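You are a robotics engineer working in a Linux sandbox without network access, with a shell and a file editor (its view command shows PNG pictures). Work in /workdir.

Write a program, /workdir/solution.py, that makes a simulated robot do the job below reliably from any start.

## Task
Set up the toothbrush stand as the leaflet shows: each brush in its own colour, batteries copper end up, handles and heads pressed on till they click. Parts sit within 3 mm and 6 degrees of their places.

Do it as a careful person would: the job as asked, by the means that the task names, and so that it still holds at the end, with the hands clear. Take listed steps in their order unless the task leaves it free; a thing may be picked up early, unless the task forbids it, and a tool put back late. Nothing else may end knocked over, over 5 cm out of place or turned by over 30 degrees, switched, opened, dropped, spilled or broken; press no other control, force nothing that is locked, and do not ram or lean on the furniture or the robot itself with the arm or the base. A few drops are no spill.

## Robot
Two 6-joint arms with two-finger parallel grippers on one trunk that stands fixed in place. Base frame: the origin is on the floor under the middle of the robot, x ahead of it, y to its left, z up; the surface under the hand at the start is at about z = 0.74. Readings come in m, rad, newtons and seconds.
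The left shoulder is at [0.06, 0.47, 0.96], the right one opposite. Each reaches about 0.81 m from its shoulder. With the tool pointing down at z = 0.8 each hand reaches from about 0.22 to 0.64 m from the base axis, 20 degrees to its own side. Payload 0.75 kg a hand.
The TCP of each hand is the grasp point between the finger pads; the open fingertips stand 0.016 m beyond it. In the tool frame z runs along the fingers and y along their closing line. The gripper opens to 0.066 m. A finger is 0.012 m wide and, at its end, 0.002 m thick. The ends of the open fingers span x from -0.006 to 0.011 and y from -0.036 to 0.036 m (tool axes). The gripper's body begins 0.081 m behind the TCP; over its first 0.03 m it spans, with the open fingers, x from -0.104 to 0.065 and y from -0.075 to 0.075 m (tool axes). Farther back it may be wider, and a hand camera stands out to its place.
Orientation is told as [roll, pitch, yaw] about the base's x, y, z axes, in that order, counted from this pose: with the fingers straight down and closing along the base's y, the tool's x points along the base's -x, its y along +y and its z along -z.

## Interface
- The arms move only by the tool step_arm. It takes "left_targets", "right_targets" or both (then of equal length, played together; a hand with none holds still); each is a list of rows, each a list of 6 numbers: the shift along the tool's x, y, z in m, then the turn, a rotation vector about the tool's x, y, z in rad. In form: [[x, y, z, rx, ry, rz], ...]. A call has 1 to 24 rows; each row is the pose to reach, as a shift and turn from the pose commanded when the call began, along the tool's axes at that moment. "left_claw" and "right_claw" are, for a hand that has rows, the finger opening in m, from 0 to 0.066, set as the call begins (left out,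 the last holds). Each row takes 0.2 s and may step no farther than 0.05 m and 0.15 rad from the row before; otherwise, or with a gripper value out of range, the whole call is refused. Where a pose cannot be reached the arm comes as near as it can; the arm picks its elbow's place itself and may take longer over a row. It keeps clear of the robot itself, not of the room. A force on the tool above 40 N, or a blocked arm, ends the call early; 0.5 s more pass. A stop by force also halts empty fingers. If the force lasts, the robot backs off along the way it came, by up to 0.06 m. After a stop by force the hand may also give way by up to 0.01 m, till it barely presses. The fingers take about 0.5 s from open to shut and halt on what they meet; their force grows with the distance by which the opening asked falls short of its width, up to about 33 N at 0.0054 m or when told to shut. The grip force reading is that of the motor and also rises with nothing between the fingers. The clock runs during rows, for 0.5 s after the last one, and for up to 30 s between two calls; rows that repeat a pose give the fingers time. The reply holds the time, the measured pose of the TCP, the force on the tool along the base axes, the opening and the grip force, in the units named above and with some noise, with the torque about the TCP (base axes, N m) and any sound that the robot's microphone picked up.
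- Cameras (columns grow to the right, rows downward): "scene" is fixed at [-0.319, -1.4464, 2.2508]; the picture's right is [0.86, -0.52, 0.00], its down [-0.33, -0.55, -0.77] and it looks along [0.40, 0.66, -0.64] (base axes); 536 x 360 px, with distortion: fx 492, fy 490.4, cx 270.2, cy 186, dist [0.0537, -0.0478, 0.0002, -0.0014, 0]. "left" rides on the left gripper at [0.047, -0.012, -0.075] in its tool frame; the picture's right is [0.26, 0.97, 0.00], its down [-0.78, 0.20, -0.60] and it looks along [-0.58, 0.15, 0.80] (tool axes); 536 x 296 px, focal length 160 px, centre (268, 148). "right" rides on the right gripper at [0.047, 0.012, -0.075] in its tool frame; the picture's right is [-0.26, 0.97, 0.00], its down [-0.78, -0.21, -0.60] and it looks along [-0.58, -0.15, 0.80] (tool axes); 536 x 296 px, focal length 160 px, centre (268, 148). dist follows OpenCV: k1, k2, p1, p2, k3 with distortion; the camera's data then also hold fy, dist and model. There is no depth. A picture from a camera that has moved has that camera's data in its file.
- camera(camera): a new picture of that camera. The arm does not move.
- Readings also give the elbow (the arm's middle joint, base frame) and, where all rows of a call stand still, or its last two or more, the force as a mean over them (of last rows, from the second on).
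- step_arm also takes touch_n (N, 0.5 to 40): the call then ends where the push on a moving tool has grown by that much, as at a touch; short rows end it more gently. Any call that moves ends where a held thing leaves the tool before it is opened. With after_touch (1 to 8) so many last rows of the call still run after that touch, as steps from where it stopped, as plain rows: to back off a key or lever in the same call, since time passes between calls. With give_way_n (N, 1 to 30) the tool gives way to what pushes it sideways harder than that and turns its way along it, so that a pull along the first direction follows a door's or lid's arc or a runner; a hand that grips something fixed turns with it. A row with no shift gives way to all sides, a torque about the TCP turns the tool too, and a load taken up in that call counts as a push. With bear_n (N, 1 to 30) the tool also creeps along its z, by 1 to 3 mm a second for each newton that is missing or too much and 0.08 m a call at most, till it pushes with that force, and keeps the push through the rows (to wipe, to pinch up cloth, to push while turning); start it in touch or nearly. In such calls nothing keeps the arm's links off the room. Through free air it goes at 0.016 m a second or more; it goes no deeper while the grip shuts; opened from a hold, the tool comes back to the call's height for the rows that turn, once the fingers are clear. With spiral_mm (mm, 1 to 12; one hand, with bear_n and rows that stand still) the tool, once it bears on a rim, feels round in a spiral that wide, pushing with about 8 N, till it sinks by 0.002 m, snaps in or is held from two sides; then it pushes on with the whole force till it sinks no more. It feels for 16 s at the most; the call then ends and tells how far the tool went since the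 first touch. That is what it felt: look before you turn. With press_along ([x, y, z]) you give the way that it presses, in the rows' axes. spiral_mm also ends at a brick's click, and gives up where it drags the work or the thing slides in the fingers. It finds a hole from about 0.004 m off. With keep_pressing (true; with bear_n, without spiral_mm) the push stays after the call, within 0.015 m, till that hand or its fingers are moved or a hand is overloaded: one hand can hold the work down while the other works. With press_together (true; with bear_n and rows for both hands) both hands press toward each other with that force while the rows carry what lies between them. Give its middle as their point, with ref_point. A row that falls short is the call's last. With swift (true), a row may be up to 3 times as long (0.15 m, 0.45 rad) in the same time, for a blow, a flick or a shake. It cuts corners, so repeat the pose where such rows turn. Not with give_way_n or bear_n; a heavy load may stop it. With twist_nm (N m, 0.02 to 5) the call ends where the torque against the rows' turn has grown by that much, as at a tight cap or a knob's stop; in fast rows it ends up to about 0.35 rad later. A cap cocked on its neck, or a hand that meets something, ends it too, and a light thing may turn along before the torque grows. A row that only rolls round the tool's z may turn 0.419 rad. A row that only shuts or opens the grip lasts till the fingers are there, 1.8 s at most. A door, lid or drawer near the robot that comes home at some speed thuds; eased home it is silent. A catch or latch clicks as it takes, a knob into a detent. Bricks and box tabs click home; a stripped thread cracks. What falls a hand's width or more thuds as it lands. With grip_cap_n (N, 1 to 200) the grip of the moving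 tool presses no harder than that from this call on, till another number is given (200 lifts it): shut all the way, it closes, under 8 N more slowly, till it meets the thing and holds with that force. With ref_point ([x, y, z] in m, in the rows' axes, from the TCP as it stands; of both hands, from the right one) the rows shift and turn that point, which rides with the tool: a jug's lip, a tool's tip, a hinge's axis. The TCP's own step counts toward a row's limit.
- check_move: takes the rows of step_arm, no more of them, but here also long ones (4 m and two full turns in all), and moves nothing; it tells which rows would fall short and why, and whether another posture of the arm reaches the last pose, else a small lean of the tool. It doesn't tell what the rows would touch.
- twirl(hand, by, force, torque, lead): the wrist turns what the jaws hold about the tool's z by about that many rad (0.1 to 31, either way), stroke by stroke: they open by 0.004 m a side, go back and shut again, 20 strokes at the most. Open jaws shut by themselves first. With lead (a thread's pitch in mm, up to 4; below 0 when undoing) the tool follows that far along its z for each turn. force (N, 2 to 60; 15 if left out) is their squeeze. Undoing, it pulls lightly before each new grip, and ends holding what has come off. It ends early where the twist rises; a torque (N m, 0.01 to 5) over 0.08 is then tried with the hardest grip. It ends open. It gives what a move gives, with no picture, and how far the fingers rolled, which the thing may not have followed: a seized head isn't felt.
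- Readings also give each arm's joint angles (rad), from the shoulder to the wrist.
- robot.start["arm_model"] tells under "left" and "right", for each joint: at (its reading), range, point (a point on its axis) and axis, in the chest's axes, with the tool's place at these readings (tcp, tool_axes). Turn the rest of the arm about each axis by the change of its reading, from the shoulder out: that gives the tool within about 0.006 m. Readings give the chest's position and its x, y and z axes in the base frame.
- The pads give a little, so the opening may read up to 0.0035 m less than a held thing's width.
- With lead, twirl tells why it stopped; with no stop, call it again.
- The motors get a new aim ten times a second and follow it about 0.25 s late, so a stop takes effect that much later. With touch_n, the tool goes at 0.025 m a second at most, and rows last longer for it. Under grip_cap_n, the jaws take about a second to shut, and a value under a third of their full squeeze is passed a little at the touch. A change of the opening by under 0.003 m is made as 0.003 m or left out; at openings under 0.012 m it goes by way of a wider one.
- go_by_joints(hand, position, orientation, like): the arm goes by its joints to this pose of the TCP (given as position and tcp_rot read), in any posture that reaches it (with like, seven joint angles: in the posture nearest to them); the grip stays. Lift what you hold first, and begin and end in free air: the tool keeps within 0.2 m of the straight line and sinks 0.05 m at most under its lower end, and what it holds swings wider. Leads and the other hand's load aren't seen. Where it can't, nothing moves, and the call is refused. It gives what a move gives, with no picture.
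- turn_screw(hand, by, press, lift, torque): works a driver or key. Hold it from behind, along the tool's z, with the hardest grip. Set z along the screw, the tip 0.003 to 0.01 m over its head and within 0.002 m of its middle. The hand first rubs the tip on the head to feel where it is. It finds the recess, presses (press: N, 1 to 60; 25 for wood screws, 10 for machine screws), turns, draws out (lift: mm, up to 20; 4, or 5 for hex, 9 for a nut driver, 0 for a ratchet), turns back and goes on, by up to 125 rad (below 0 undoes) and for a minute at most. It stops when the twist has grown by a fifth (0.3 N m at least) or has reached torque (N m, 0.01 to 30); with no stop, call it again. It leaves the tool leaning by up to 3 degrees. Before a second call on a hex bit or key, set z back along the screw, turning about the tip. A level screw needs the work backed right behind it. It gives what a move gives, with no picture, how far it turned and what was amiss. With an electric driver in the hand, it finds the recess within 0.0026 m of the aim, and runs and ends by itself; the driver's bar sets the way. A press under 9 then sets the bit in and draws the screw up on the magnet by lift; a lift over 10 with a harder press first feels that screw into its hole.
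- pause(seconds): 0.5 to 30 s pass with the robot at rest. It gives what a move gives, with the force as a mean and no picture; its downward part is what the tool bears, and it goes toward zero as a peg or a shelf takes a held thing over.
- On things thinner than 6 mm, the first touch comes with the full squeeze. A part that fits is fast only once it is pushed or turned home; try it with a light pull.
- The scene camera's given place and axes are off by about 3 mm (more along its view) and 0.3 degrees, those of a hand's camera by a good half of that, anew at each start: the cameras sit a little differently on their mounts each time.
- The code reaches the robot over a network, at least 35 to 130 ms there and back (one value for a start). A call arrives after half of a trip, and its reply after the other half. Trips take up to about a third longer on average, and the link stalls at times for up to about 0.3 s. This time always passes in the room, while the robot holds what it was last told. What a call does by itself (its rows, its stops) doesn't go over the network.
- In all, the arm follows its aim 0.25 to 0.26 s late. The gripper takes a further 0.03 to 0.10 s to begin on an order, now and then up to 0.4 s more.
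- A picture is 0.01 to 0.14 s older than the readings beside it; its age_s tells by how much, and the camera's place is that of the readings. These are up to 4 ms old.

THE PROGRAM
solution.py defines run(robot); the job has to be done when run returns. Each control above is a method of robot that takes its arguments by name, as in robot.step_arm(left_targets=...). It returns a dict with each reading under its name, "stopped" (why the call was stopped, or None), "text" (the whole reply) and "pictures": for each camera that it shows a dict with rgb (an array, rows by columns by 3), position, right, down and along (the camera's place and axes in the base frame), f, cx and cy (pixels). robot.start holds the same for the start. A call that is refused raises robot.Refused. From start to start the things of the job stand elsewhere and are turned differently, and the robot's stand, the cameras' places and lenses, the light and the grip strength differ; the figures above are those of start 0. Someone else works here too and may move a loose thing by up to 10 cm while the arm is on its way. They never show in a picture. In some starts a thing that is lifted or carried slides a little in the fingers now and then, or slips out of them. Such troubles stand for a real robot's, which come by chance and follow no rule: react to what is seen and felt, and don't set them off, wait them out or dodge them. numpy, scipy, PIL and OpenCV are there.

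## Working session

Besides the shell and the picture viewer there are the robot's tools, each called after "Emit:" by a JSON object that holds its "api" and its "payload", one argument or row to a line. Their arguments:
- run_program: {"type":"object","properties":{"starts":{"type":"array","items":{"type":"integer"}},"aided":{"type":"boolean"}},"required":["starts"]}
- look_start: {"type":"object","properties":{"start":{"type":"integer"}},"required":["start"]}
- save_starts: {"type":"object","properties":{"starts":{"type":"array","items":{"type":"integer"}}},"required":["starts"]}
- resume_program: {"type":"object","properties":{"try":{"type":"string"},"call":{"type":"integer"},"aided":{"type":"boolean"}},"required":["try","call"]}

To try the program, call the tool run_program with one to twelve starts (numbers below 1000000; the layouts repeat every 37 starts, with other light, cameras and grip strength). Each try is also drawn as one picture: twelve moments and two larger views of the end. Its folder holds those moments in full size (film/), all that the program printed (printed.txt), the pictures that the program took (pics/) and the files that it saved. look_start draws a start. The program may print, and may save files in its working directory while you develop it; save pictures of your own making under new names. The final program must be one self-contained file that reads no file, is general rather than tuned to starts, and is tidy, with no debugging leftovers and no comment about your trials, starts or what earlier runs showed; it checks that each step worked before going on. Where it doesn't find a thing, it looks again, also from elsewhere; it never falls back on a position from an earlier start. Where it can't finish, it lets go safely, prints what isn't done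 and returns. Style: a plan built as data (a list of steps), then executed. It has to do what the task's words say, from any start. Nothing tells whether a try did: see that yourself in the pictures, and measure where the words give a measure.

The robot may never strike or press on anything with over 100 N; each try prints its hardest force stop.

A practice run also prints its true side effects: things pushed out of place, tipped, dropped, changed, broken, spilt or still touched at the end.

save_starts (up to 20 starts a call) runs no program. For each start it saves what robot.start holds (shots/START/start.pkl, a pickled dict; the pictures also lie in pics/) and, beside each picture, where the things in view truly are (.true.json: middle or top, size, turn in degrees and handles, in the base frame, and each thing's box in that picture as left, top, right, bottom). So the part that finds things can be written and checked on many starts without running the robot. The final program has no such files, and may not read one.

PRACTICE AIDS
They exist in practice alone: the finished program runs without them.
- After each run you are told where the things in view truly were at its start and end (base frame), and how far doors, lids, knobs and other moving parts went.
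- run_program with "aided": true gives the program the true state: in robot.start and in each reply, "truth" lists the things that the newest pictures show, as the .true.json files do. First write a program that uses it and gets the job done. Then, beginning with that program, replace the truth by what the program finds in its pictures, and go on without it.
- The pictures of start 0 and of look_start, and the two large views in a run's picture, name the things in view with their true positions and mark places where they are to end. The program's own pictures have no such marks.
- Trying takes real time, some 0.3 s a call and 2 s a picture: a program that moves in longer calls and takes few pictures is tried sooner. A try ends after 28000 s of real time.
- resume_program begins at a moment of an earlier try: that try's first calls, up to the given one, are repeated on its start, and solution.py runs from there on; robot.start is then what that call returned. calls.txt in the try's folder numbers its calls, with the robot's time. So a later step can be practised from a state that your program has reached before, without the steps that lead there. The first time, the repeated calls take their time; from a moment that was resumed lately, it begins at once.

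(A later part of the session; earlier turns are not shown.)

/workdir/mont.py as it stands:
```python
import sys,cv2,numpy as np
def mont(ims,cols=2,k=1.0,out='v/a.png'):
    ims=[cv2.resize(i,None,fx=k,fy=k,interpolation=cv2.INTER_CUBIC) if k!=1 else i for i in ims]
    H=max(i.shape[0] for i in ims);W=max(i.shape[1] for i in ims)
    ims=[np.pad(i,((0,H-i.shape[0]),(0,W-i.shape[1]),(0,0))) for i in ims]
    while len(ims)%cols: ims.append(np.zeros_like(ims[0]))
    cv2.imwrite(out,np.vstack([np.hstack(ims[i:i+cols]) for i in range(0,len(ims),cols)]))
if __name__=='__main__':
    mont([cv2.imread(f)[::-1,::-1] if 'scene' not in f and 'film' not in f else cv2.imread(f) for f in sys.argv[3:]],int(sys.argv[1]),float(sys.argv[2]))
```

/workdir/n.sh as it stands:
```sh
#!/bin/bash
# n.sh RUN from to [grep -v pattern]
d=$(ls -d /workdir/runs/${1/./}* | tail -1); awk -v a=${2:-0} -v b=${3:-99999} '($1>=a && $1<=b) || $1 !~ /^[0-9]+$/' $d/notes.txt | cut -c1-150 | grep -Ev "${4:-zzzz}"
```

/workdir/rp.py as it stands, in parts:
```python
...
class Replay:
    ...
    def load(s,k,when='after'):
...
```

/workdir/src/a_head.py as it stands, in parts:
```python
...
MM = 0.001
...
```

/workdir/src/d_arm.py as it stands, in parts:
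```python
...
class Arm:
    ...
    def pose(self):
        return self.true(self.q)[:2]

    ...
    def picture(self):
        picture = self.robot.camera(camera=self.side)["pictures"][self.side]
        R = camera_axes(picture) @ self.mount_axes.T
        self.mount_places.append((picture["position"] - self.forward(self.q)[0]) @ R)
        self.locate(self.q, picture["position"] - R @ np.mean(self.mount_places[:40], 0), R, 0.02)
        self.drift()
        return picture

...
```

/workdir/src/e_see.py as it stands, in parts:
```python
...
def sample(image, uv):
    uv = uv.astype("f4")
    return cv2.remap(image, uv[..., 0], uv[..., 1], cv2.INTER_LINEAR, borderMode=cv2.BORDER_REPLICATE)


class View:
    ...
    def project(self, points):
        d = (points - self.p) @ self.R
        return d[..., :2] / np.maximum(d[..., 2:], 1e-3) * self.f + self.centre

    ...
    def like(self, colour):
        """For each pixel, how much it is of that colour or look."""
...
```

Emit:
{"api": "run_program", "payload": {
  "starts": [124,125,126,127,128,129,130,131],
  "aided": true
}}

```text
start 124: the program ran to its end; ended at 417 s after 264 calls; force stops 0; side effects: none; picture: runs/036_start124/film.png
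truly, at the start (base frame, m): toothbrush stand middle [0.591, 0.046, 0.755], turned -104.0 degrees; sand timer middle [0.746, 0.36, 0.79], turned -85.0 degrees; mint toothpaste tube middle [0.64, -0.28, 0.81], turned -90.0 degrees; rinsing beaker middle [0.737, 0.475, 0.788], turned -85.0 degrees; battery cup middle [0.634, 0.379, 0.769], turned -85.0 degrees; battery cup middle [0.624, 0.507, 0.769], turned -85.0 degrees; battery cup middle [0.64, 0.315, 0.769], turned -85.0 degrees; toothbrush battery middle [0.545, 0.372, 0.773], turned -85.0 degrees; battery cup middle [0.629, 0.443, 0.769], turned -85.0 degrees; toothbrush battery middle [0.55, 0.308, 0.773], turned -85.0 degrees; brush handle middle [0.535, -0.248, 0.8], turned -90.0 degrees; brush head middle [0.428, -0.376, 0.785], turned -90.0 degrees; brush handle middle [0.535, -0.376, 0.8], turned -90.0 degrees; brush head middle [0.428, -0.312, 0.785], turned -90.0 degrees; brush handle middle [0.535, -0.184, 0.8], turned -90.0 degrees; brush head middle [0.428, -0.248, 0.785], turned -90.0 degrees
truly, at the end (base frame, m): toothbrush stand middle [0.327, 0.045, 0.755], turned -91.0 degrees; sand timer middle [0.364, 0.128, 0.781], turned -55.0 degrees; mint toothpaste tube middle [0.64, -0.28, 0.81], turned -90.0 degrees; rinsing beaker middle [0.355, -0.043, 0.796], turned -101.0 degrees; battery cup middle [0.634, 0.379, 0.769], turned -85.0 degrees; toothbrush battery middle [0.534, 0.499, 0.773], turned -85.0 degrees; battery cup middle [0.624, 0.507, 0.769], turned -85.0 degrees; toothbrush battery middle [0.539, 0.435, 0.773], turned -85.0 degrees; battery cup middle [0.64, 0.315, 0.769], turned -85.0 degrees; toothbrush battery middle [0.545, 0.372, 0.773], turned -85.0 degrees; battery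 cup middle [0.629, 0.443, 0.769], turned -85.0 degrees; toothbrush battery middle [0.55, 0.308, 0.773], turned -85.0 degrees; brush handle middle [0.535, -0.248, 0.8], turned -90.0 degrees; brush head middle [0.428, -0.376, 0.785], turned -90.0 degrees; brush handle middle [0.535, -0.376, 0.8], turned -90.0 degrees; brush head middle [0.428, -0.312, 0.785], turned -90.0 degrees
Trouble in fit timer None - the timer is not in its place
Trouble in fit timer None - the timer is where the hand can't take it
Trouble in fit timer None - the timer is where the hand can't take it
Trouble in fit timer None - the timer is where the hand can't take it
Trouble in fit timer None - the timer is where the hand can't take it
Trouble in fit timer None - the timer is where the hand can't take it
Not done: fit timer; fit tube; fit cup yellow; fit cup green; fit cup pink; fit cup blue; fit battery yellow; fit battery green; fit battery pink; fit battery blue; drag right; fit handle blue; fit handle pink; fit handle green; fit handle yellow; fit head blue; fit head pink; fit head green; fit head yellow; park right; park left

start 125: the program ran to its end; ended at 1043 s after 796 calls; force stops 0; side effects: none; picture: runs/036_start125/film.png
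truly, at the start (base frame, m): toothbrush stand middle [0.587, 0.053, 0.755], turned -104.0 degrees; sand timer middle [0.708, 0.31, 0.79], turned -87.0 degrees; mint toothpaste tube middle [0.64, -0.28, 0.81], turned -90.0 degrees; rinsing beaker middle [0.703, 0.424, 0.788], turned -87.0 degrees; battery cup middle [0.597, 0.333, 0.769], turned -87.0 degrees; toothbrush battery middle [0.501, 0.456, 0.773], turned -87.0 degrees; battery cup middle [0.591, 0.46, 0.769], turned -87.0 degrees; toothbrush battery middle [0.504, 0.393, 0.773], turned -87.0 degrees; battery cup middle [0.6, 0.269, 0.769], turned -87.0 degrees; toothbrush battery middle [0.507, 0.329, 0.773], turned -87.0 degrees; battery cup middle [0.594, 0.397, 0.769], turned -87.0 degrees; toothbrush battery middle [0.51, 0.265, 0.773], turned -87.0 degrees; brush handle middle [0.535, -0.248, 0.8], turned -90.0 degrees; brush handle middle [0.535, -0.376, 0.8], turned -90.0 degrees; brush head middle [0.428, -0.312, 0.785], turned -90.0 degrees; brush handle middle [0.535, -0.184, 0.8], turned -90.0 degrees
truly, at the end (base frame, m): toothbrush stand middle [0.329, 0.039, 0.755], turned -91.0 degrees; sand timer middle [0.362, 0.129, 0.798], turned -73.0 degrees; mint toothpaste tube middle [0.36, 0.044, 0.818], turned -91.0 degrees; rinsing beaker middle [0.358, -0.05, 0.796], turned -103.0 degrees; battery cup middle [0.597, 0.333, 0.769], turned -87.0 degrees; toothbrush battery middle [0.501, 0.457, 0.773], turned -88.0 degrees; battery cup middle [0.591, 0.461, 0.769], turned -87.0 degrees; toothbrush battery middle [0.504, 0.393, 0.773], turned -88.0 degrees; battery cup middle [0.603, 0.268, 0.769], turned -88.0 degrees; toothbrush battery middle [0.507, 0.329, 0.773], turned -88.0 degrees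; battery cup middle [0.485, 0.146, 0.753], turned -135.0 degrees; toothbrush battery middle [0.51, 0.265, 0.773], turned -88.0 degrees; brush handle middle [0.535, -0.248, 0.8], turned -90.0 degrees; brush head middle [0.428, -0.376, 0.785], turned -90.0 degrees; brush handle middle [0.535, -0.376, 0.8], turned -90.0 degrees; brush head middle [0.428, -0.312, 0.785], turned -90.0 degrees
Trouble in fit cup yellow - the yellow cup slipped from the fingers
Trouble in fit cup yellow - the yellow cup can't be stood within reach
Trouble in fit cup yellow - the yellow cup can't be stood within reach
Trouble in fit cup yellow - the yellow cup can't be stood within reach
Trouble in fit cup yellow - the yellow cup can't be stood within reach
Trouble in fit cup yellow - the yellow cup can't be stood within reach
Not done: fit cup yellow; fit cup green; fit cup pink; fit cup blue; fit battery yellow; fit battery green; fit battery pink; fit battery blue; drag right; fit handle blue; fit handle pink; fit handle green; fit handle yellow; fit head blue; fit head pink; fit head green; fit head yellow; park right; park left

start 126: the program ran to its end; ended at 1117 s after 706 calls; force stops 0; side effects: none; picture: runs/036_start126/film.png
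truly, at the start (base frame, m): toothbrush stand middle [0.549, 0.032, 0.755], turned -96.0 degrees; sand timer middle [0.775, 0.352, 0.79], turned -81.0 degrees; mint toothpaste tube middle [0.64, -0.28, 0.81], turned -90.0 degrees; rinsing beaker middle [0.756, 0.465, 0.788], turned -81.0 degrees; battery cup middle [0.662, 0.362, 0.769], turned -81.0 degrees; battery cup middle [0.641, 0.488, 0.769], turned -81.0 degrees; toothbrush battery middle [0.563, 0.41, 0.773], turned -81.0 degrees; battery cup middle [0.672, 0.299, 0.769], turned -81.0 degrees; toothbrush battery middle [0.573, 0.347, 0.773], turned -81.0 degrees; battery cup middle [0.651, 0.425, 0.769], turned -81.0 degrees; toothbrush battery middle [0.583, 0.284, 0.773], turned -81.0 degrees; brush handle middle [0.535, -0.248, 0.8], turned -90.0 degrees; brush head middle [0.428, -0.376, 0.785], turned -90.0 degrees; brush handle middle [0.535, -0.376, 0.8], turned -90.0 degrees; brush head middle [0.428, -0.312, 0.785], turned -90.0 degrees; brush handle middle [0.535, -0.184, 0.8], turned -90.0 degrees
truly, at the end (base frame, m): toothbrush stand middle [0.315, -0.02, 0.755], turned -74.0 degrees; sand timer middle [0.321, 0.075, 0.798], turned -19.0 degrees; mint toothpaste tube middle [0.344, -0.007, 0.818], turned 105.0 degrees; rinsing beaker middle [0.367, -0.097, 0.796], turned -79.0 degrees; battery cup middle [0.253, 0.064, 0.777], turned -44.0 degrees; battery cup middle [0.287, -0.061, 0.777], turned -75.0 degrees; battery cup middle [0.305, -0.124, 0.777], turned -98.0 degrees; brush handle middle [0.253, 0.064, 0.842], turned -73.0 degrees; brush head middle [0.251, 0.063, 0.913], turned -74.0 degrees; brush handle middle [0.27, 0.0, 0.842], turned -74.0 degrees; brush head middle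 [0.268, 0.0, 0.913], turned -74.0 degrees; brush handle middle [0.287, -0.061, 0.842], turned -76.0 degrees; brush head middle [0.285, -0.062, 0.913], turned -73.0 degrees; brush handle middle [0.305, -0.124, 0.842], turned -77.0 degrees; brush head middle [0.303, -0.124, 0.913], turned -75.0 degrees; brush board middle [0.54, -0.278, 0.752], turned -90.0 degrees
Trouble in fit tube None - the tube slipped from the fingers

start 127: the program ran to its end; ended at 888 s after 574 calls; force stops 0; side effects: none; picture: runs/036_start127/film.png
truly, at the start (base frame, m): toothbrush stand middle [0.585, 0.02, 0.755], turned -96.0 degrees; sand timer middle [0.729, 0.338, 0.79], turned -81.0 degrees; mint toothpaste tube middle [0.64, -0.28, 0.81], turned -90.0 degrees; rinsing beaker middle [0.712, 0.451, 0.788], turned -81.0 degrees; battery cup middle [0.616, 0.349, 0.769], turned -81.0 degrees; toothbrush battery middle [0.508, 0.462, 0.773], turned -81.0 degrees; battery cup middle [0.597, 0.475, 0.769], turned -81.0 degrees; toothbrush battery middle [0.518, 0.399, 0.773], turned -81.0 degrees; battery cup middle [0.626, 0.286, 0.769], turned -81.0 degrees; toothbrush battery middle [0.527, 0.335, 0.773], turned -81.0 degrees; battery cup middle [0.606, 0.412, 0.769], turned -81.0 degrees; toothbrush battery middle [0.537, 0.272, 0.773], turned -81.0 degrees; brush handle middle [0.535, -0.248, 0.8], turned -90.0 degrees; brush head middle [0.428, -0.376, 0.785], turned -90.0 degrees; brush handle middle [0.535, -0.376, 0.8], turned -90.0 degrees; brush head middle [0.428, -0.312, 0.785], turned -90.0 degrees
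truly, at the end (base frame, m): toothbrush stand middle [0.314, -0.017, 0.755], turned -74.0 degrees; sand timer middle [0.32, 0.077, 0.798], turned -35.0 degrees; mint toothpaste tube middle [0.344, -0.004, 0.818], turned -75.0 degrees; rinsing beaker middle [0.366, -0.093, 0.796], turned -94.0 degrees; battery cup middle [0.251, 0.066, 0.777], turned -47.0 degrees; toothbrush battery middle [0.251, 0.066, 0.785], turned -109.0 degrees; battery cup middle [0.269, 0.003, 0.777], turned -96.0 degrees; toothbrush battery middle [0.269, 0.003, 0.785], turned -83.0 degrees; battery cup middle [0.286, -0.058, 0.777], turned -75.0 degrees; toothbrush battery middle [0.285, -0.059, 0.785], turned -111.0 degrees; battery cup middle [0.304, -0.121, 0.777], turned -92.0 degrees; brush handle middle [0.251, 0.066, 0.842], turned -74.0 degrees; brush head middle [0.6, -0.059, 0.746], turned -48.0 degrees; brush handle middle [0.269, 0.003, 0.842], turned -76.0 degrees; brush head middle [0.43, -0.306, 0.785], turned -90.0 degrees; brush handle middle [0.286, -0.058, 0.842], turned -74.0 degrees
Trouble in fit head blue - the blue head slipped from the fingers
Trouble in fit head blue - the blue head is not where it was
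Trouble in fit head blue - the blue head is where the hand can't take it
Trouble in fit head blue - the blue head is where the hand can't take it
Trouble in fit head blue - the blue head is where the hand can't take it
Trouble in fit head blue - the blue head is where the hand can't take it
Not done: fit head blue; fit head pink; fit head green; fit head yellow; park right; park left

start 128: the program ran to its end; ended at 983 s after 633 calls; force stops 0; side effects: none; picture: runs/036_start128/film.png
truly, at the start (base frame, m): toothbrush stand middle [0.538, 0.05, 0.755], turned -73.0 degrees; sand timer middle [0.723, 0.359, 0.79], turned -80.0 degrees; mint toothpaste tube middle [0.64, -0.28, 0.81], turned -90.0 degrees; rinsing beaker middle [0.703, 0.472, 0.788], turned -80.0 degrees; battery cup middle [0.61, 0.367, 0.769], turned -80.0 degrees; toothbrush battery middle [0.499, 0.477, 0.773], turned -80.0 degrees; battery cup middle [0.588, 0.493, 0.769], turned -80.0 degrees; toothbrush battery middle [0.51, 0.414, 0.773], turned -80.0 degrees; battery cup middle [0.621, 0.304, 0.769], turned -80.0 degrees; toothbrush battery middle [0.522, 0.351, 0.773], turned -80.0 degrees; battery cup middle [0.599, 0.43, 0.769], turned -80.0 degrees; toothbrush battery middle [0.533, 0.288, 0.773], turned -80.0 degrees; brush handle middle [0.535, -0.248, 0.8], turned -90.0 degrees; brush head middle [0.428, -0.376, 0.785], turned -90.0 degrees; brush handle middle [0.535, -0.376, 0.8], turned -90.0 degrees; brush head middle [0.428, -0.312, 0.785], turned -90.0 degrees
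truly, at the end (base frame, m): toothbrush stand middle [0.328, -0.011, 0.755], turned -75.0 degrees; sand timer middle [0.335, 0.084, 0.798], turned -50.0 degrees; mint toothpaste tube middle [0.356, 0.002, 0.818], turned -74.0 degrees; rinsing beaker middle [0.38, -0.087, 0.796], turned -153.0 degrees; battery cup middle [0.3, -0.052, 0.777], turned -78.0 degrees; battery cup middle [0.317, -0.114, 0.777], turned -107.0 degrees; brush handle middle [0.265, 0.073, 0.842], turned -74.0 degrees; brush head middle [0.263, 0.072, 0.913], turned -76.0 degrees; brush handle middle [0.282, 0.01, 0.842], turned -75.0 degrees; brush head middle [0.28, 0.009, 0.913], turned -74.0 degrees; brush handle middle [0.3, -0.052, 0.842], turned -75.0 degrees; brush head middle [0.298, -0.052, 0.913], turned -74.0 degrees; brush handle middle [0.317, -0.115, 0.842], turned -74.0 degrees; brush head middle [0.315, -0.115, 0.913], turned -74.0 degrees; brush board middle [0.539, -0.278, 0.752], turned -90.0 degrees; battery board middle [0.624, 0.402, 0.75], turned -80.0 degrees
Trouble in fit head blue - the blue head slipped from the fingers

start 129: the program ran to its end; ended at 937 s after 621 calls; force stops 0; side effects: none; picture: runs/036_start129/film.png
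truly, at the start (base frame, m): toothbrush stand middle [0.55, 0.041, 0.755], turned -104.0 degrees; sand timer middle [0.726, 0.333, 0.79], turned -84.0 degrees; mint toothpaste tube middle [0.64, -0.28, 0.81], turned -90.0 degrees; rinsing beaker middle [0.714, 0.448, 0.788], turned -84.0 degrees; battery cup middle [0.613, 0.35, 0.769], turned -84.0 degrees; toothbrush battery middle [0.511, 0.469, 0.773], turned -84.0 degrees; battery cup middle [0.601, 0.478, 0.769], turned -84.0 degrees; toothbrush battery middle [0.518, 0.405, 0.773], turned -84.0 degrees; battery cup middle [0.62, 0.287, 0.769], turned -84.0 degrees; toothbrush battery middle [0.524, 0.342, 0.773], turned -84.0 degrees; battery cup middle [0.607, 0.414, 0.769], turned -84.0 degrees; toothbrush battery middle [0.53, 0.278, 0.773], turned -84.0 degrees; brush handle middle [0.535, -0.248, 0.8], turned -90.0 degrees; brush head middle [0.428, -0.376, 0.785], turned -90.0 degrees; brush handle middle [0.535, -0.376, 0.8], turned -90.0 degrees; brush head middle [0.428, -0.312, 0.785], turned -90.0 degrees
truly, at the end (base frame, m): toothbrush stand middle [0.326, -0.014, 0.755], turned -71.0 degrees; sand timer middle [0.328, 0.082, 0.798], turned -37.0 degrees; mint toothpaste tube middle [0.354, 0.001, 0.818], turned -71.0 degrees; rinsing beaker middle [0.382, -0.087, 0.796], turned -80.0 degrees; battery cup middle [0.3, -0.057, 0.777], turned -42.0 degrees; battery cup middle [0.321, -0.119, 0.777], turned -94.0 degrees; brush handle middle [0.258, 0.066, 0.842], turned -72.0 degrees; brush head middle [0.257, 0.066, 0.914], turned -72.0 degrees; brush handle middle [0.28, 0.005, 0.842], turned -73.0 degrees; brush head middle [0.278, 0.005, 0.913], turned -71.0 degrees; brush handle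 middle [0.3, -0.057, 0.842], turned -73.0 degrees; brush head middle [0.298, -0.058, 0.913], turned -71.0 degrees; brush handle middle [0.321, -0.119, 0.842], turned -71.0 degrees; brush head middle [0.319, -0.119, 0.913], turned -72.0 degrees; brush board middle [0.538, -0.279, 0.752], turned -91.0 degrees; battery board middle [0.629, 0.384, 0.75], turned -84.0 degrees
Trouble in fit cup green - the green cup is not where it was

start 130: the program ran to its end; ended at 242 s after 134 calls; force stops 0; side effects: none; picture: runs/036_start130/film.png
truly, at the start (base frame, m): toothbrush stand middle [0.601, 0.03, 0.755], turned -88.0 degrees; sand timer middle [0.709, 0.347, 0.79], turned -87.0 degrees; mint toothpaste tube middle [0.64, -0.28, 0.81], turned -90.0 degrees; rinsing beaker middle [0.703, 0.462, 0.788], turned -87.0 degrees; battery cup middle [0.598, 0.369, 0.769], turned -87.0 degrees; toothbrush battery middle [0.501, 0.492, 0.773], turned -87.0 degrees; battery cup middle [0.591, 0.497, 0.769], turned -87.0 degrees; toothbrush battery middle [0.505, 0.428, 0.773], turned -87.0 degrees; battery cup middle [0.601, 0.305, 0.769], turned -87.0 degrees; toothbrush battery middle [0.508, 0.364, 0.773], turned -87.0 degrees; battery cup middle [0.595, 0.433, 0.769], turned -87.0 degrees; toothbrush battery middle [0.511, 0.3, 0.773], turned -87.0 degrees; brush handle middle [0.535, -0.248, 0.8], turned -90.0 degrees; brush head middle [0.428, -0.376, 0.785], turned -90.0 degrees; brush handle middle [0.535, -0.376, 0.8], turned -90.0 degrees; brush head middle [0.428, -0.312, 0.785], turned -90.0 degrees
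truly, at the end (base frame, m): toothbrush stand middle [0.327, 0.044, 0.755], turned -88.0 degrees; sand timer middle [0.709, 0.347, 0.79], turned -87.0 degrees; mint toothpaste tube middle [0.64, -0.28, 0.81], turned -90.0 degrees; rinsing beaker middle [0.563, -0.117, 0.766], turned 108.0 degrees; battery cup middle [0.598, 0.369, 0.769], turned -87.0 degrees; toothbrush battery middle [0.501, 0.492, 0.773], turned -87.0 degrees; battery cup middle [0.591, 0.497, 0.769], turned -87.0 degrees; toothbrush battery middle [0.505, 0.428, 0.773], turned -87.0 degrees; battery cup middle [0.595, 0.433, 0.769], turned -87.0 degrees; brush handle middle [0.535, -0.248, 0.8], turned -90.0 degrees; brush head middle [0.428, -0.376, 0.785], turned -90.0 degrees; brush handle middle [0.535, -0.376, 0.8], turned -90.0 degrees; brush head middle [0.428, -0.312, 0.785], turned -90.0 degrees; brush handle middle [0.535, -0.184, 0.8], turned -90.0 degrees; brush head middle [0.428, -0.248, 0.785], turned -90.0 degrees; brush handle middle [0.535, -0.312, 0.8], turned -90.0 degrees
Trouble in fit beaker None - the beaker slipped from the fingers
Trouble in fit beaker None - the beaker is where the hand can't take it
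Trouble in fit beaker None - the beaker is where the hand can't take it
Trouble in fit beaker None - the beaker is where the hand can't take it
Trouble in fit beaker None - the beaker is where the hand can't take it
Trouble in fit beaker None - the beaker is where the hand can't take it
Not done: fit beaker; fit timer; fit tube; fit cup yellow; fit cup green; fit cup pink; fit cup blue; fit battery yellow; fit battery green; fit battery pink; fit battery blue; drag right; fit handle blue; fit handle pink; fit handle green; fit handle yellow; fit head blue; fit head pink; fit head green; fit head yellow; park right; park left

start 131: the program ran to its end; ended at 1127 s after 834 calls; force stops 0; side effects: none; picture: runs/036_start131/film.png
truly, at the start (base frame, m): toothbrush stand middle [0.555, 0.054, 0.755], turned -83.0 degrees; sand timer middle [0.741, 0.385, 0.79], turned -75.0 degrees; mint toothpaste tube middle [0.631, -0.271, 0.81], turned -91.0 degrees; rinsing beaker middle [0.712, 0.497, 0.788], turned -75.0 degrees; battery cup middle [0.628, 0.385, 0.769], turned -75.0 degrees; battery cup middle [0.595, 0.509, 0.769], turned -75.0 degrees; toothbrush battery middle [0.524, 0.424, 0.773], turned -75.0 degrees; battery cup middle [0.644, 0.323, 0.769], turned -75.0 degrees; toothbrush battery middle [0.541, 0.362, 0.773], turned -75.0 degrees; battery cup middle [0.611, 0.447, 0.769], turned -75.0 degrees; toothbrush battery middle [0.557, 0.3, 0.773], turned -75.0 degrees; brush handle middle [0.527, -0.236, 0.8], turned -91.0 degrees; brush head middle [0.417, -0.362, 0.785], turned -91.0 degrees; brush handle middle [0.524, -0.364, 0.8], turned -91.0 degrees; brush head middle [0.419, -0.298, 0.785], turned -91.0 degrees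; brush handle middle [0.529, -0.172, 0.8], turned -91.0 degrees
truly, at the end (base frame, m): toothbrush stand middle [0.319, 0.048, 0.755], turned -82.0 degrees; sand timer middle [0.338, 0.141, 0.798], turned -66.0 degrees; mint toothpaste tube middle [0.35, 0.057, 0.818], turned -82.0 degrees; rinsing beaker middle [0.362, -0.035, 0.796], turned -97.0 degrees; battery cup middle [0.628, 0.385, 0.769], turned -75.0 degrees; toothbrush battery middle [0.508, 0.486, 0.773], turned -75.0 degrees; battery cup middle [0.595, 0.509, 0.769], turned -75.0 degrees; toothbrush battery middle [0.524, 0.424, 0.773], turned -75.0 degrees; battery cup middle [0.644, 0.323, 0.769], turned -75.0 degrees; toothbrush battery middle [0.541, 0.362, 0.773], turned -75.0 degrees; battery cup middle [0.419, 0.202, 0.753], turned 59.0 degrees; toothbrush battery middle [0.557, 0.3, 0.773], turned -75.0 degrees; brush handle middle [0.527, -0.236, 0.8], turned -91.0 degrees; brush head middle [0.417, -0.362, 0.785], turned -91.0 degrees; brush handle middle [0.524, -0.364, 0.8], turned -91.0 degrees; brush head middle [0.418, -0.298, 0.785], turned -91.0 degrees
Trouble in fit cup yellow - the yellow cup slipped from the fingers
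Trouble in fit cup yellow - the yellow cup can't be stood within reach
Trouble in fit cup yellow - the yellow cup can't be stood within reach
Trouble in fit cup yellow - the yellow cup can't be stood within reach
Trouble in fit cup yellow - the yellow cup can't be stood within reach
Trouble in fit cup yellow - the yellow cup can't be stood within reach
Not done: fit cup yellow; fit cup green; fit cup pink; fit cup blue; fit battery yellow; fit battery green; fit battery pink; fit battery blue; drag right; fit handle blue; fit handle pink; fit handle green; fit handle yellow; fit head blue; fit head pink; fit head green; fit head yellow; park right; park left
```

```bash
cd /workdir && for s in 124 125 126 127 128 129 130 131; do echo "#### $s"; grep -E "forced|TROUBLE|located| end |shel" runs/036_start$s/notes.txt | cut -c1-150 | head -14; done
```

```text
#### 124
103 TEXT forced drop timer 0.0 [0.753, 0.352, 0.775]
222 TROUBLE the timer is not in its place
226 located timer [0.272, 0.283, 0.373, 0.501] [0.406, 0.138, 0.763] [-0.866, -0.5, 0.0]
228 end timer 0.415 0.068 [-0.826, -0.564, 0.005]
228 end timer 0.569 0.167 [0.822, 0.569, 0.014]
228 TROUBLE the timer is where the hand can't take it
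234 located timer [0.299, 0.255, 0.529, 0.675] [0.339, 0.098, 0.763] [0.866, 0.5, 0.0]
236 end timer 0.965 0.17 [0.821, 0.571, 0.021]
236 end timer 0.919 0.077 [-0.827, -0.562, 0.008]
236 TROUBLE the timer is where the hand can't take it
242 located timer [0.277, 0.233, 0.548, 0.678] [0.339, 0.098, 0.763] [0.866, 0.5, 0.0]
244 end timer 0.956 0.163 [0.821, 0.57, 0.02]
244 end timer 0.929 0.075 [-0.827, -0.562, 0.007]
244 TROUBLE the timer is where the hand can't take it
#### 125
165 TEXT forced drop yellow cup 0.35 [0.589, 0.323, 0.911]
167 TROUBLE the yellow cup slipped from the fingers
171 located yellow cup [0.612, 0.6, 0.861, 0.868] [0.585, 0.319, 0.76] [-0.643, -0.766, 0.0]
173 end yellow cup 0.964 0.0 [-0.672, -0.74, -0.001]
173 end yellow cup 0.725 0.0 [0.669, 0.743, -0.001]
173 shelve yellow cup 37.8 [180.0, 0.0, 0.0]
185 shelf 31.8 [0.495, 0.125, 0.752] [-0.706, 0.709, -0.0]
196 located yellow cup [0.622, 0.544, 0.868, 0.868] [0.499, 0.128, 0.752] [-0.766, 0.643, 0.0]
198 end yellow cup 0.94 0.0 [-0.673, 0.74, 0.001]
198 end yellow cup 0.701 0.0 [0.677, -0.736, 0.001]
198 shelve yellow cup 31.7 [180.0, 0.0, 0.0]
210 shelf 31.7 [0.495, 0.125, 0.752] [-0.713, 0.701, 0.0]
220 located yellow cup [0.635, 0.511, 0.868, 0.868] [0.49, 0.122, 0.76] [-0.766, 0.643, 0.0]
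222 end yellow cup 0.852 0.0 [-0.757, 0.653, -0.002]
#### 126
130 TEXT forced drop tube 0.5 [0.542, -0.105, 0.877]
132 TROUBLE the tube slipped from the fingers
136 located tube [0.384, 0.307, 0.678, 0.666] [0.543, -0.072, 0.754] [0.766, 0.643, 0.0]
138 end tube 0.55 0.0 [0.668, 0.743, -0.033]
138 end tube 0.04 0.0 [-0.666, -0.746, 0.005]
138 shelve tube 47.1 [180.0, -30.0, 0.0]
155 shelf 38.3 [0.372, -0.419, 0.754] [-1.0, -0.013, 0.0]
167 located tube [0.404, 0.365, 0.826, 0.829] [0.37, -0.419, 0.762] [-1.0, 0.0, 0.0]
169 end tube 0.967 0.0 [-1.0, 0.011, -0.001]
169 end tube 0.127 0.0 [0.999, -0.035, 0.001]
169 shelve tube 29.6 [180.0, 45.0, 15.0]
179 shelf 5.5 [0.31, -0.42, 0.74] [0.0, 0.0, 1.0]
#### 127
500 TEXT forced drop blue head 0.0 [0.441, -0.375, 0.78]
502 TROUBLE the blue head slipped from the fingers
508 located blue head [0.483, 0.449, 0.788, 0.834] [0.447, -0.359, 0.755] [0.985, -0.174, 0.0]
510 end blue head 0.861 0.0 [0.984, -0.181, 0.0]
510 end blue head 0.539 0.0 [-0.995, 0.105, -0.001]
510 shelve blue head 36.4 [0.0, -30.0, 0.0]
520 shelf 37.2 [0.539, -0.024, 0.747] [-0.241, -0.971, -0.0]
532 located blue head [0.362, 0.352, 0.66, 0.343] [0.539, -0.028, 0.747] [-0.174, -0.985, 0.0]
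534 end blue head 0.858 0.0 [-0.177, -0.984, -0.002]
534 end blue head 0.348 0.0 [0.173, 0.985, 0.001]
534 shelve blue head 33.9 [180.0, 30.0, 0.0]
538 TROUBLE the blue head is not where it was
544 located blue head [0.206, 0.192, 0.619, 0.342] [0.611, -0.016, 0.747] [-0.174, -0.985, 0.0]
546 end blue head 0.877 0.0 [-0.192, -0.981, -0.004]
#### 128
496 TEXT forced drop blue head 0.35 [0.452, -0.322, 0.866]
498 TROUBLE the blue head slipped from the fingers
502 located blue head [0.352, 0.375, 0.219, 0.215] [0.452, -0.319, 0.748] [0.0, 0.0, 1.0]
504 located blue head [0.409, 0.419, 0.244, 0.253] [0.452, -0.319, 0.748] [0.0, 0.0, 1.0]
504 shelve blue head 6.0 [150.0, 15.0, 0.0]
519 shelf 1.214 [0.31, -0.24, 0.74] [0.0, 0.0, 1.0]
#### 129
181 TROUBLE the green cup is not where it was
187 located green cup [0.821, 0.852, 0.549, 0.608] [0.567, 0.33, 0.748] [0.0, 0.0, 1.0]
523 TEXT forced drop blue head 0.0 [0.428, -0.375, 0.78]
#### 130
77 TEXT forced drop beaker 0.45 [0.641, 0.232, 0.862]
79 TROUBLE the beaker slipped from the fingers
83 located beaker [0.131, 0.139, 0.161, 0.154] [0.8, -0.173, 0.768] [-0.643, 0.766, 0.0]
85 located beaker [0.131, 0.128, 0.133, 0.13] [0.8, -0.173, 0.768] [-0.643, 0.766, 0.0]
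87 located beaker [0.33, 0.33, 0.237, 0.238] [0.789, 0.658, 0.74] [0.0, 0.0, 1.0]
89 located beaker [0.433, 0.413, 0.529, 0.503] [0.572, -0.084, 0.768] [0.174, -0.985, 0.0]
91 end beaker 0.034 0.0 [0.174, -0.985, 0.0]
91 end beaker 0.034 0.0 [-0.174, 0.985, -0.0]
95 located beaker [0.271, 0.272, 0.712, 0.67] [0.597, -0.114, 0.768] [-0.985, -0.174, 0.0]
97 end beaker 0.792 0.0 [-0.963, -0.268, 0.026]
97 end beaker 0.577 0.0 [0.963, 0.266, -0.03]
97 TROUBLE the beaker is where the hand can't take it
103 located beaker [0.293, 0.275, 0.732, 0.706] [0.593, -0.104, 0.768] [-0.94, -0.342, 0.0]
105 end beaker 0.775 0.0 [-0.96, -0.279, 0.024]
#### 131
169 TEXT forced drop yellow cup 0.45 [0.571, 0.233, 0.867]
171 TROUBLE the yellow cup slipped from the fingers
175 located yellow cup [0.519, 0.547, 0.859, 0.845] [0.572, 0.224, 0.752] [-0.174, -0.985, 0.0]
177 end yellow cup 0.958 0.0 [-0.01, -1.0, -0.002]
177 end yellow cup 0.707 0.0 [0.035, 0.999, -0.003]
177 shelve yellow cup 33.6 [180.0, -15.0, 0.0]
190 shelf 32.9 [0.439, 0.189, 0.752] [-0.871, 0.491, 0.0]
201 located yellow cup [0.569, 0.474, 0.868, 0.855] [0.442, 0.198, 0.752] [-0.866, 0.5, 0.0]
203 end yellow cup 0.965 0.0 [-0.879, 0.477, 0.0]
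203 end yellow cup 0.708 0.0 [0.88, -0.475, 0.002]
203 shelve yellow cup 32.3 [180.0, -15.0, 0.0]
213 shelf 32.4 [0.439, 0.189, 0.752] [-0.872, 0.49, 0.0]
223 located yellow cup [0.566, 0.484, 0.869, 0.854] [0.439, 0.189, 0.752] [-0.866, 0.5, 0.0]
225 end yellow cup 0.937 0.0 [-0.877, 0.48, 0.002]
```

View /workdir/runs/035_start119/film.png

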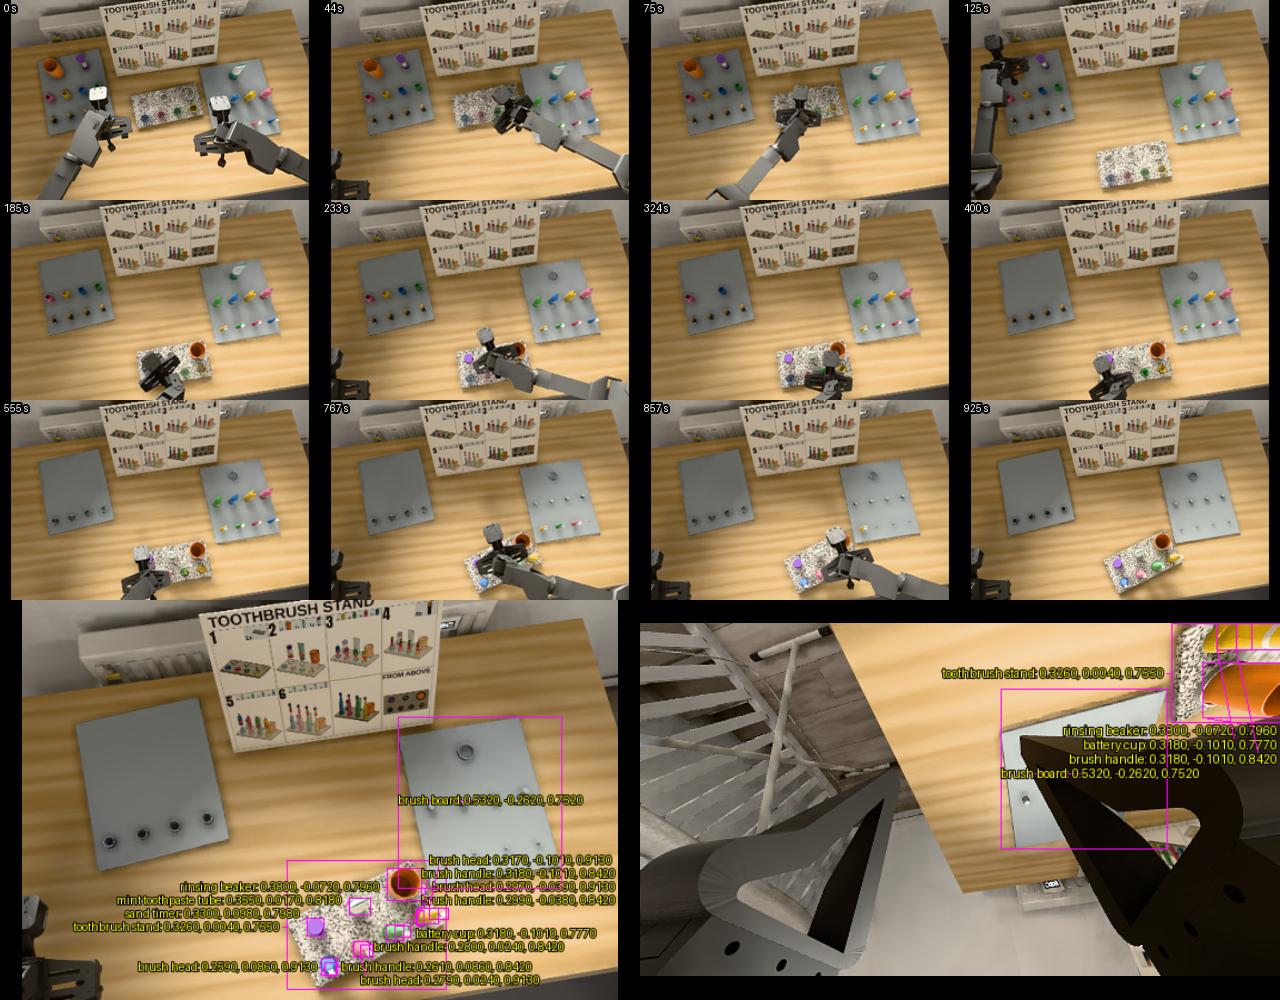

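```bash
cd /workdir && cat runs/03*/notes.txt runs/02[2-8]*/notes.txt | awk '$2=="stroke"{print int($(NF-2)+.5)}' | sort -n | uniq -c | tr '\n' ' '; echo; ./n.sh 036_start124 100 135 'snap|over|expect' | head -30; grep -n "== fit cup yellow" runs/036_start126/notes.txt runs/035_start119/notes.txt;  grep "== fit handle pink" runs/036_start126/notes.txt runs/035_start119/notes.txt; python3 - <<'E'
from rp import *
ims=[]
for r in '036_start126','035_start119':
    R=Replay(r); pts=R.L['points']
    c=[c for c in pts if pts[c][0]==('fit','cup','pink')][0]
    ks=[k for k,sn in enumerate(R.L['snaps']) if sn['call']<c][-3:-1]
    for k in ks:
        v=R.load(k); ims.append(cv2.resize(v.picture['rgb'][::-1,::-1,::-1],None,fx=1.2,fy=1.2))
mont(ims,2)
E
```

```text
    213 5     137 15      46 25      58 35       2 45 
100 approach miss [-0.342, -0.196, 0.035]
101 gap 0.029 24.1
103 TEXT forced drop timer 0.0 [0.753, 0.352, 0.775]
107 slip 0.3922459 28.5 0
107 held [58.6, -1.3, 72.0] 37.6 0.956
109 slip 0.75020343 0.5 0
109 held [59.2, -0.9, 71.8] 38.0 0.811
113 slip 0.8815577 0.0 0
113 held [59.5, -0.7, 71.5] 38.0 0.861
114 down [4.6, 1.8, 7.7] [0.0, 0.0, 0.0]
117 slip 0.83490855 0.0 3
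117 held [62.4, -0.3, 69.0] 40.7 0.937
121 slip 0.90235186 0.0 0
121 held [62.1, -0.2, 69.3] 40.3 0.917
122 down [3.5, 1.4, 8.6] [-1.4, -0.6, 0.0]
125 slip 0.8437308 0.0 3
125 held [65.3, 0.1, 66.1] 43.4 0.901
129 slip 0.9159561 0.0 0
129 held [65.0, 0.4, 66.4] 43.1 0.919
130 down [3.1, 0.3, 10.2] [-1.5, -0.8, 0.0]
133 slip 0.80192554 0.0 3
133 held [67.9, 0.3, 63.3] 45.9 0.902
runs/036_start126/notes.txt:199:243 == fit cup yellow
runs/035_start119/notes.txt:125:143 == fit cup yellow
runs/036_start126/notes.txt:511 == fit handle pink
runs/035_start119/notes.txt:406 == fit handle pink
```

View /workdir/v/a.png

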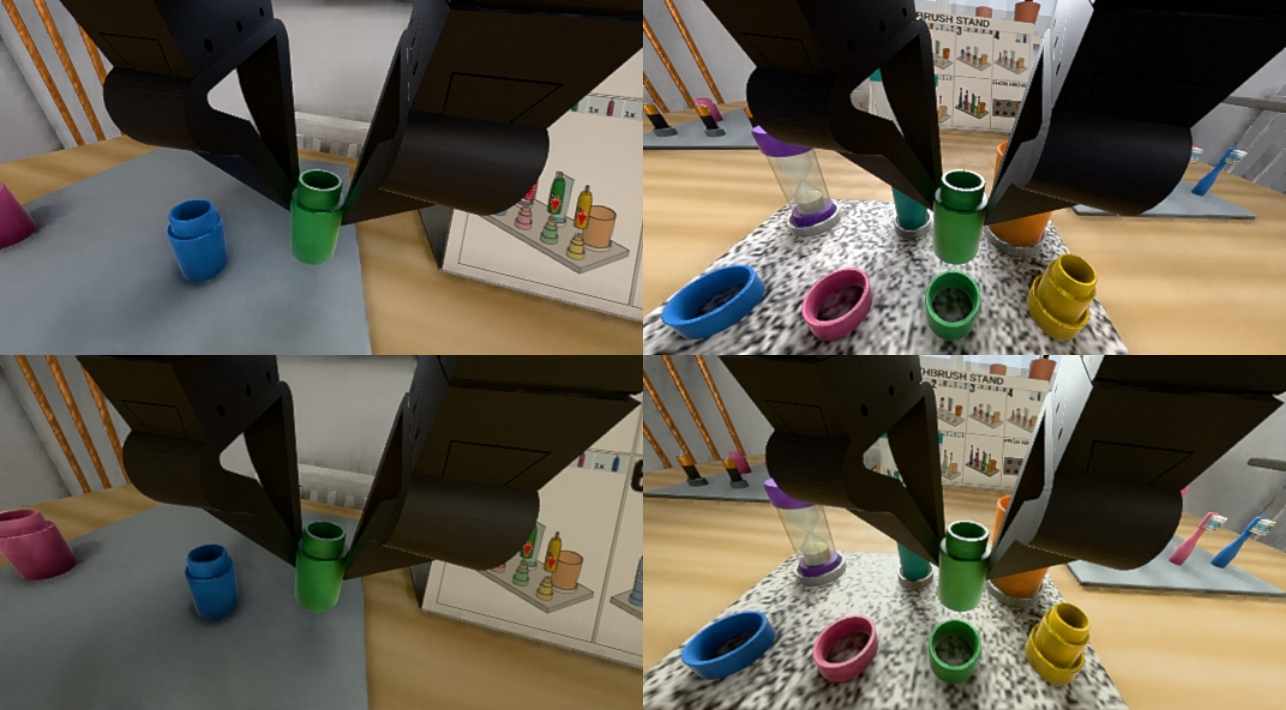

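```bash
cd /workdir && python3 - <<'E'
from rp import *
ims=[]
for r in '036_start126','035_start119':
    R=Replay(r); pts=R.L['points']
    c=[c for c in pts if pts[c][0]==('fit','cup','yellow')][0]
    ks=[k for k,sn in enumerate(R.L['snaps']) if sn['call']<=c]
    for k in ks[-4],ks[-2],ks[-1]:
        v=R.load(k); ims.append(cv2.resize(v.picture['rgb'][::-1,::-1,::-1][:,130:400],None,fx=1.5,fy=1.5))
mont(ims,3)
E
```

```text
(no output)
```

View /workdir/v/a.png

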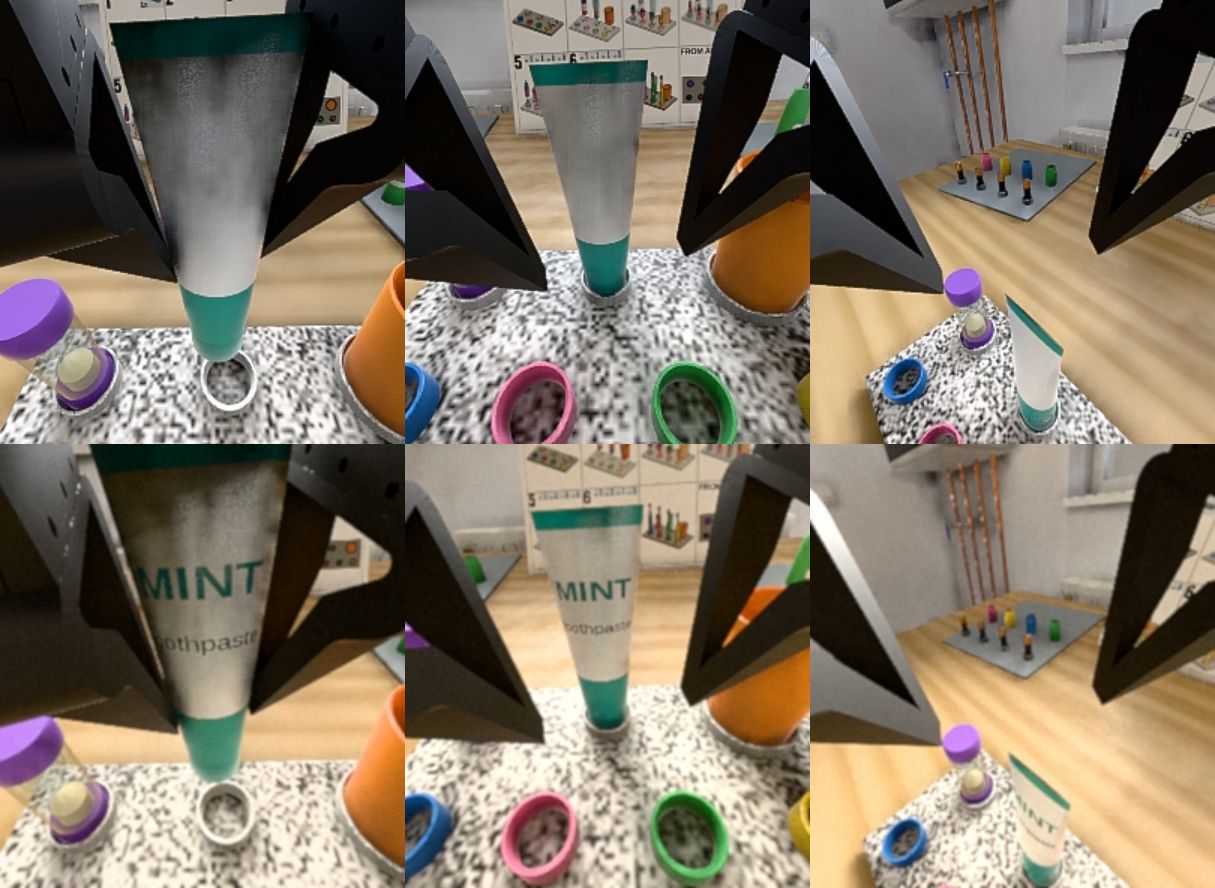

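```bash
cd /workdir && cat > z13.py <<'E'
from rp import *
res=[]
for d in sorted(glob.glob('/workdir/runs/02[4578]*')+glob.glob('/workdir/runs/03[1356]*')):
    try: R=Replay(os.path.basename(d))
    except Exception as e: continue
    cs=[int(n.split()[0]) for n in R.L['notes'] if n.split()[1:3]==['placed','tube']]
    if not cs: continue
    k=[k for k,sn in enumerate(R.L['snaps']) if sn['call']<=cs[0]][-1]
    v=R.load(k); t=R.job.parts[2]; p,A=t.pose(); row=[]
    for z in range(84,116,3):
        pts=np.array([[(-5,y,z) for y in range(-14,15)]])*MM
        row.append(sample(v.like('teal'),v.project(p+pts@A.T)).mean())
    res.append((os.path.basename(d),row))
M=np.array([r for n,r in res if n!='036_start126']); np.set_printoptions(precision=2,suppress=True,linewidth=150)
print(len(M),list(range(84,116,3)));print(M.min(0));print(np.median(M,0));print(np.array(dict(res)['036_start126']))
print(np.sort(M[:,2:7].mean(1))[:8])
E
python3 z13.py
```

```text
67 [84, 87, 90, 93, 96, 99, 102, 105, 108, 111, 114]
[0. 0. 0. 0. 0. 0. 0. 0. 0. 0. 0.]
[0.   0.   0.   0.03 0.03 0.02 0.   0.   0.   0.   0.  ]
[0. 0. 0. 0. 0. 0. 0. 0. 0. 0. 0.]
[0. 0. 0. 0. 0. 0. 0. 0.]
```

```bash
cd /workdir && sed -i "s|row.append(.*|c=sample(v.rgb,v.project(p+pts@A.T))[0]; row.append(np.log((c[:,1]+.02)/(c[:,0]+.02)).mean())|; s|^print(np.sort.*|D=M[:,3:6].mean(1)-M[:,[0,1,7,8]].mean(1); print(np.sort(D)[:10],np.median(D)); r=np.array(dict(res)['036_start126']); print(r[3:6].mean()-r[[0,1,7,8]].mean())|" z13.py && python3 z13.py
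```

```text
67 [84, 87, 90, 93, 96, 99, 102, 105, 108, 111, 114]
[-0.05 -0.04 -0.02 -0.    0.01  0.   -0.03 -0.05 -0.06 -0.06 -0.06]
[-0.01 -0.01  0.02  0.06  0.08  0.06  0.01 -0.01 -0.01 -0.01 -0.01]
[-0.01 -0.01 -0.01 -0.   -0.   -0.   -0.    0.    0.    0.    0.  ]
[0.04 0.04 0.04 0.04 0.05 0.05 0.05 0.05 0.05 0.05] 0.07581701
0.00011057849
```

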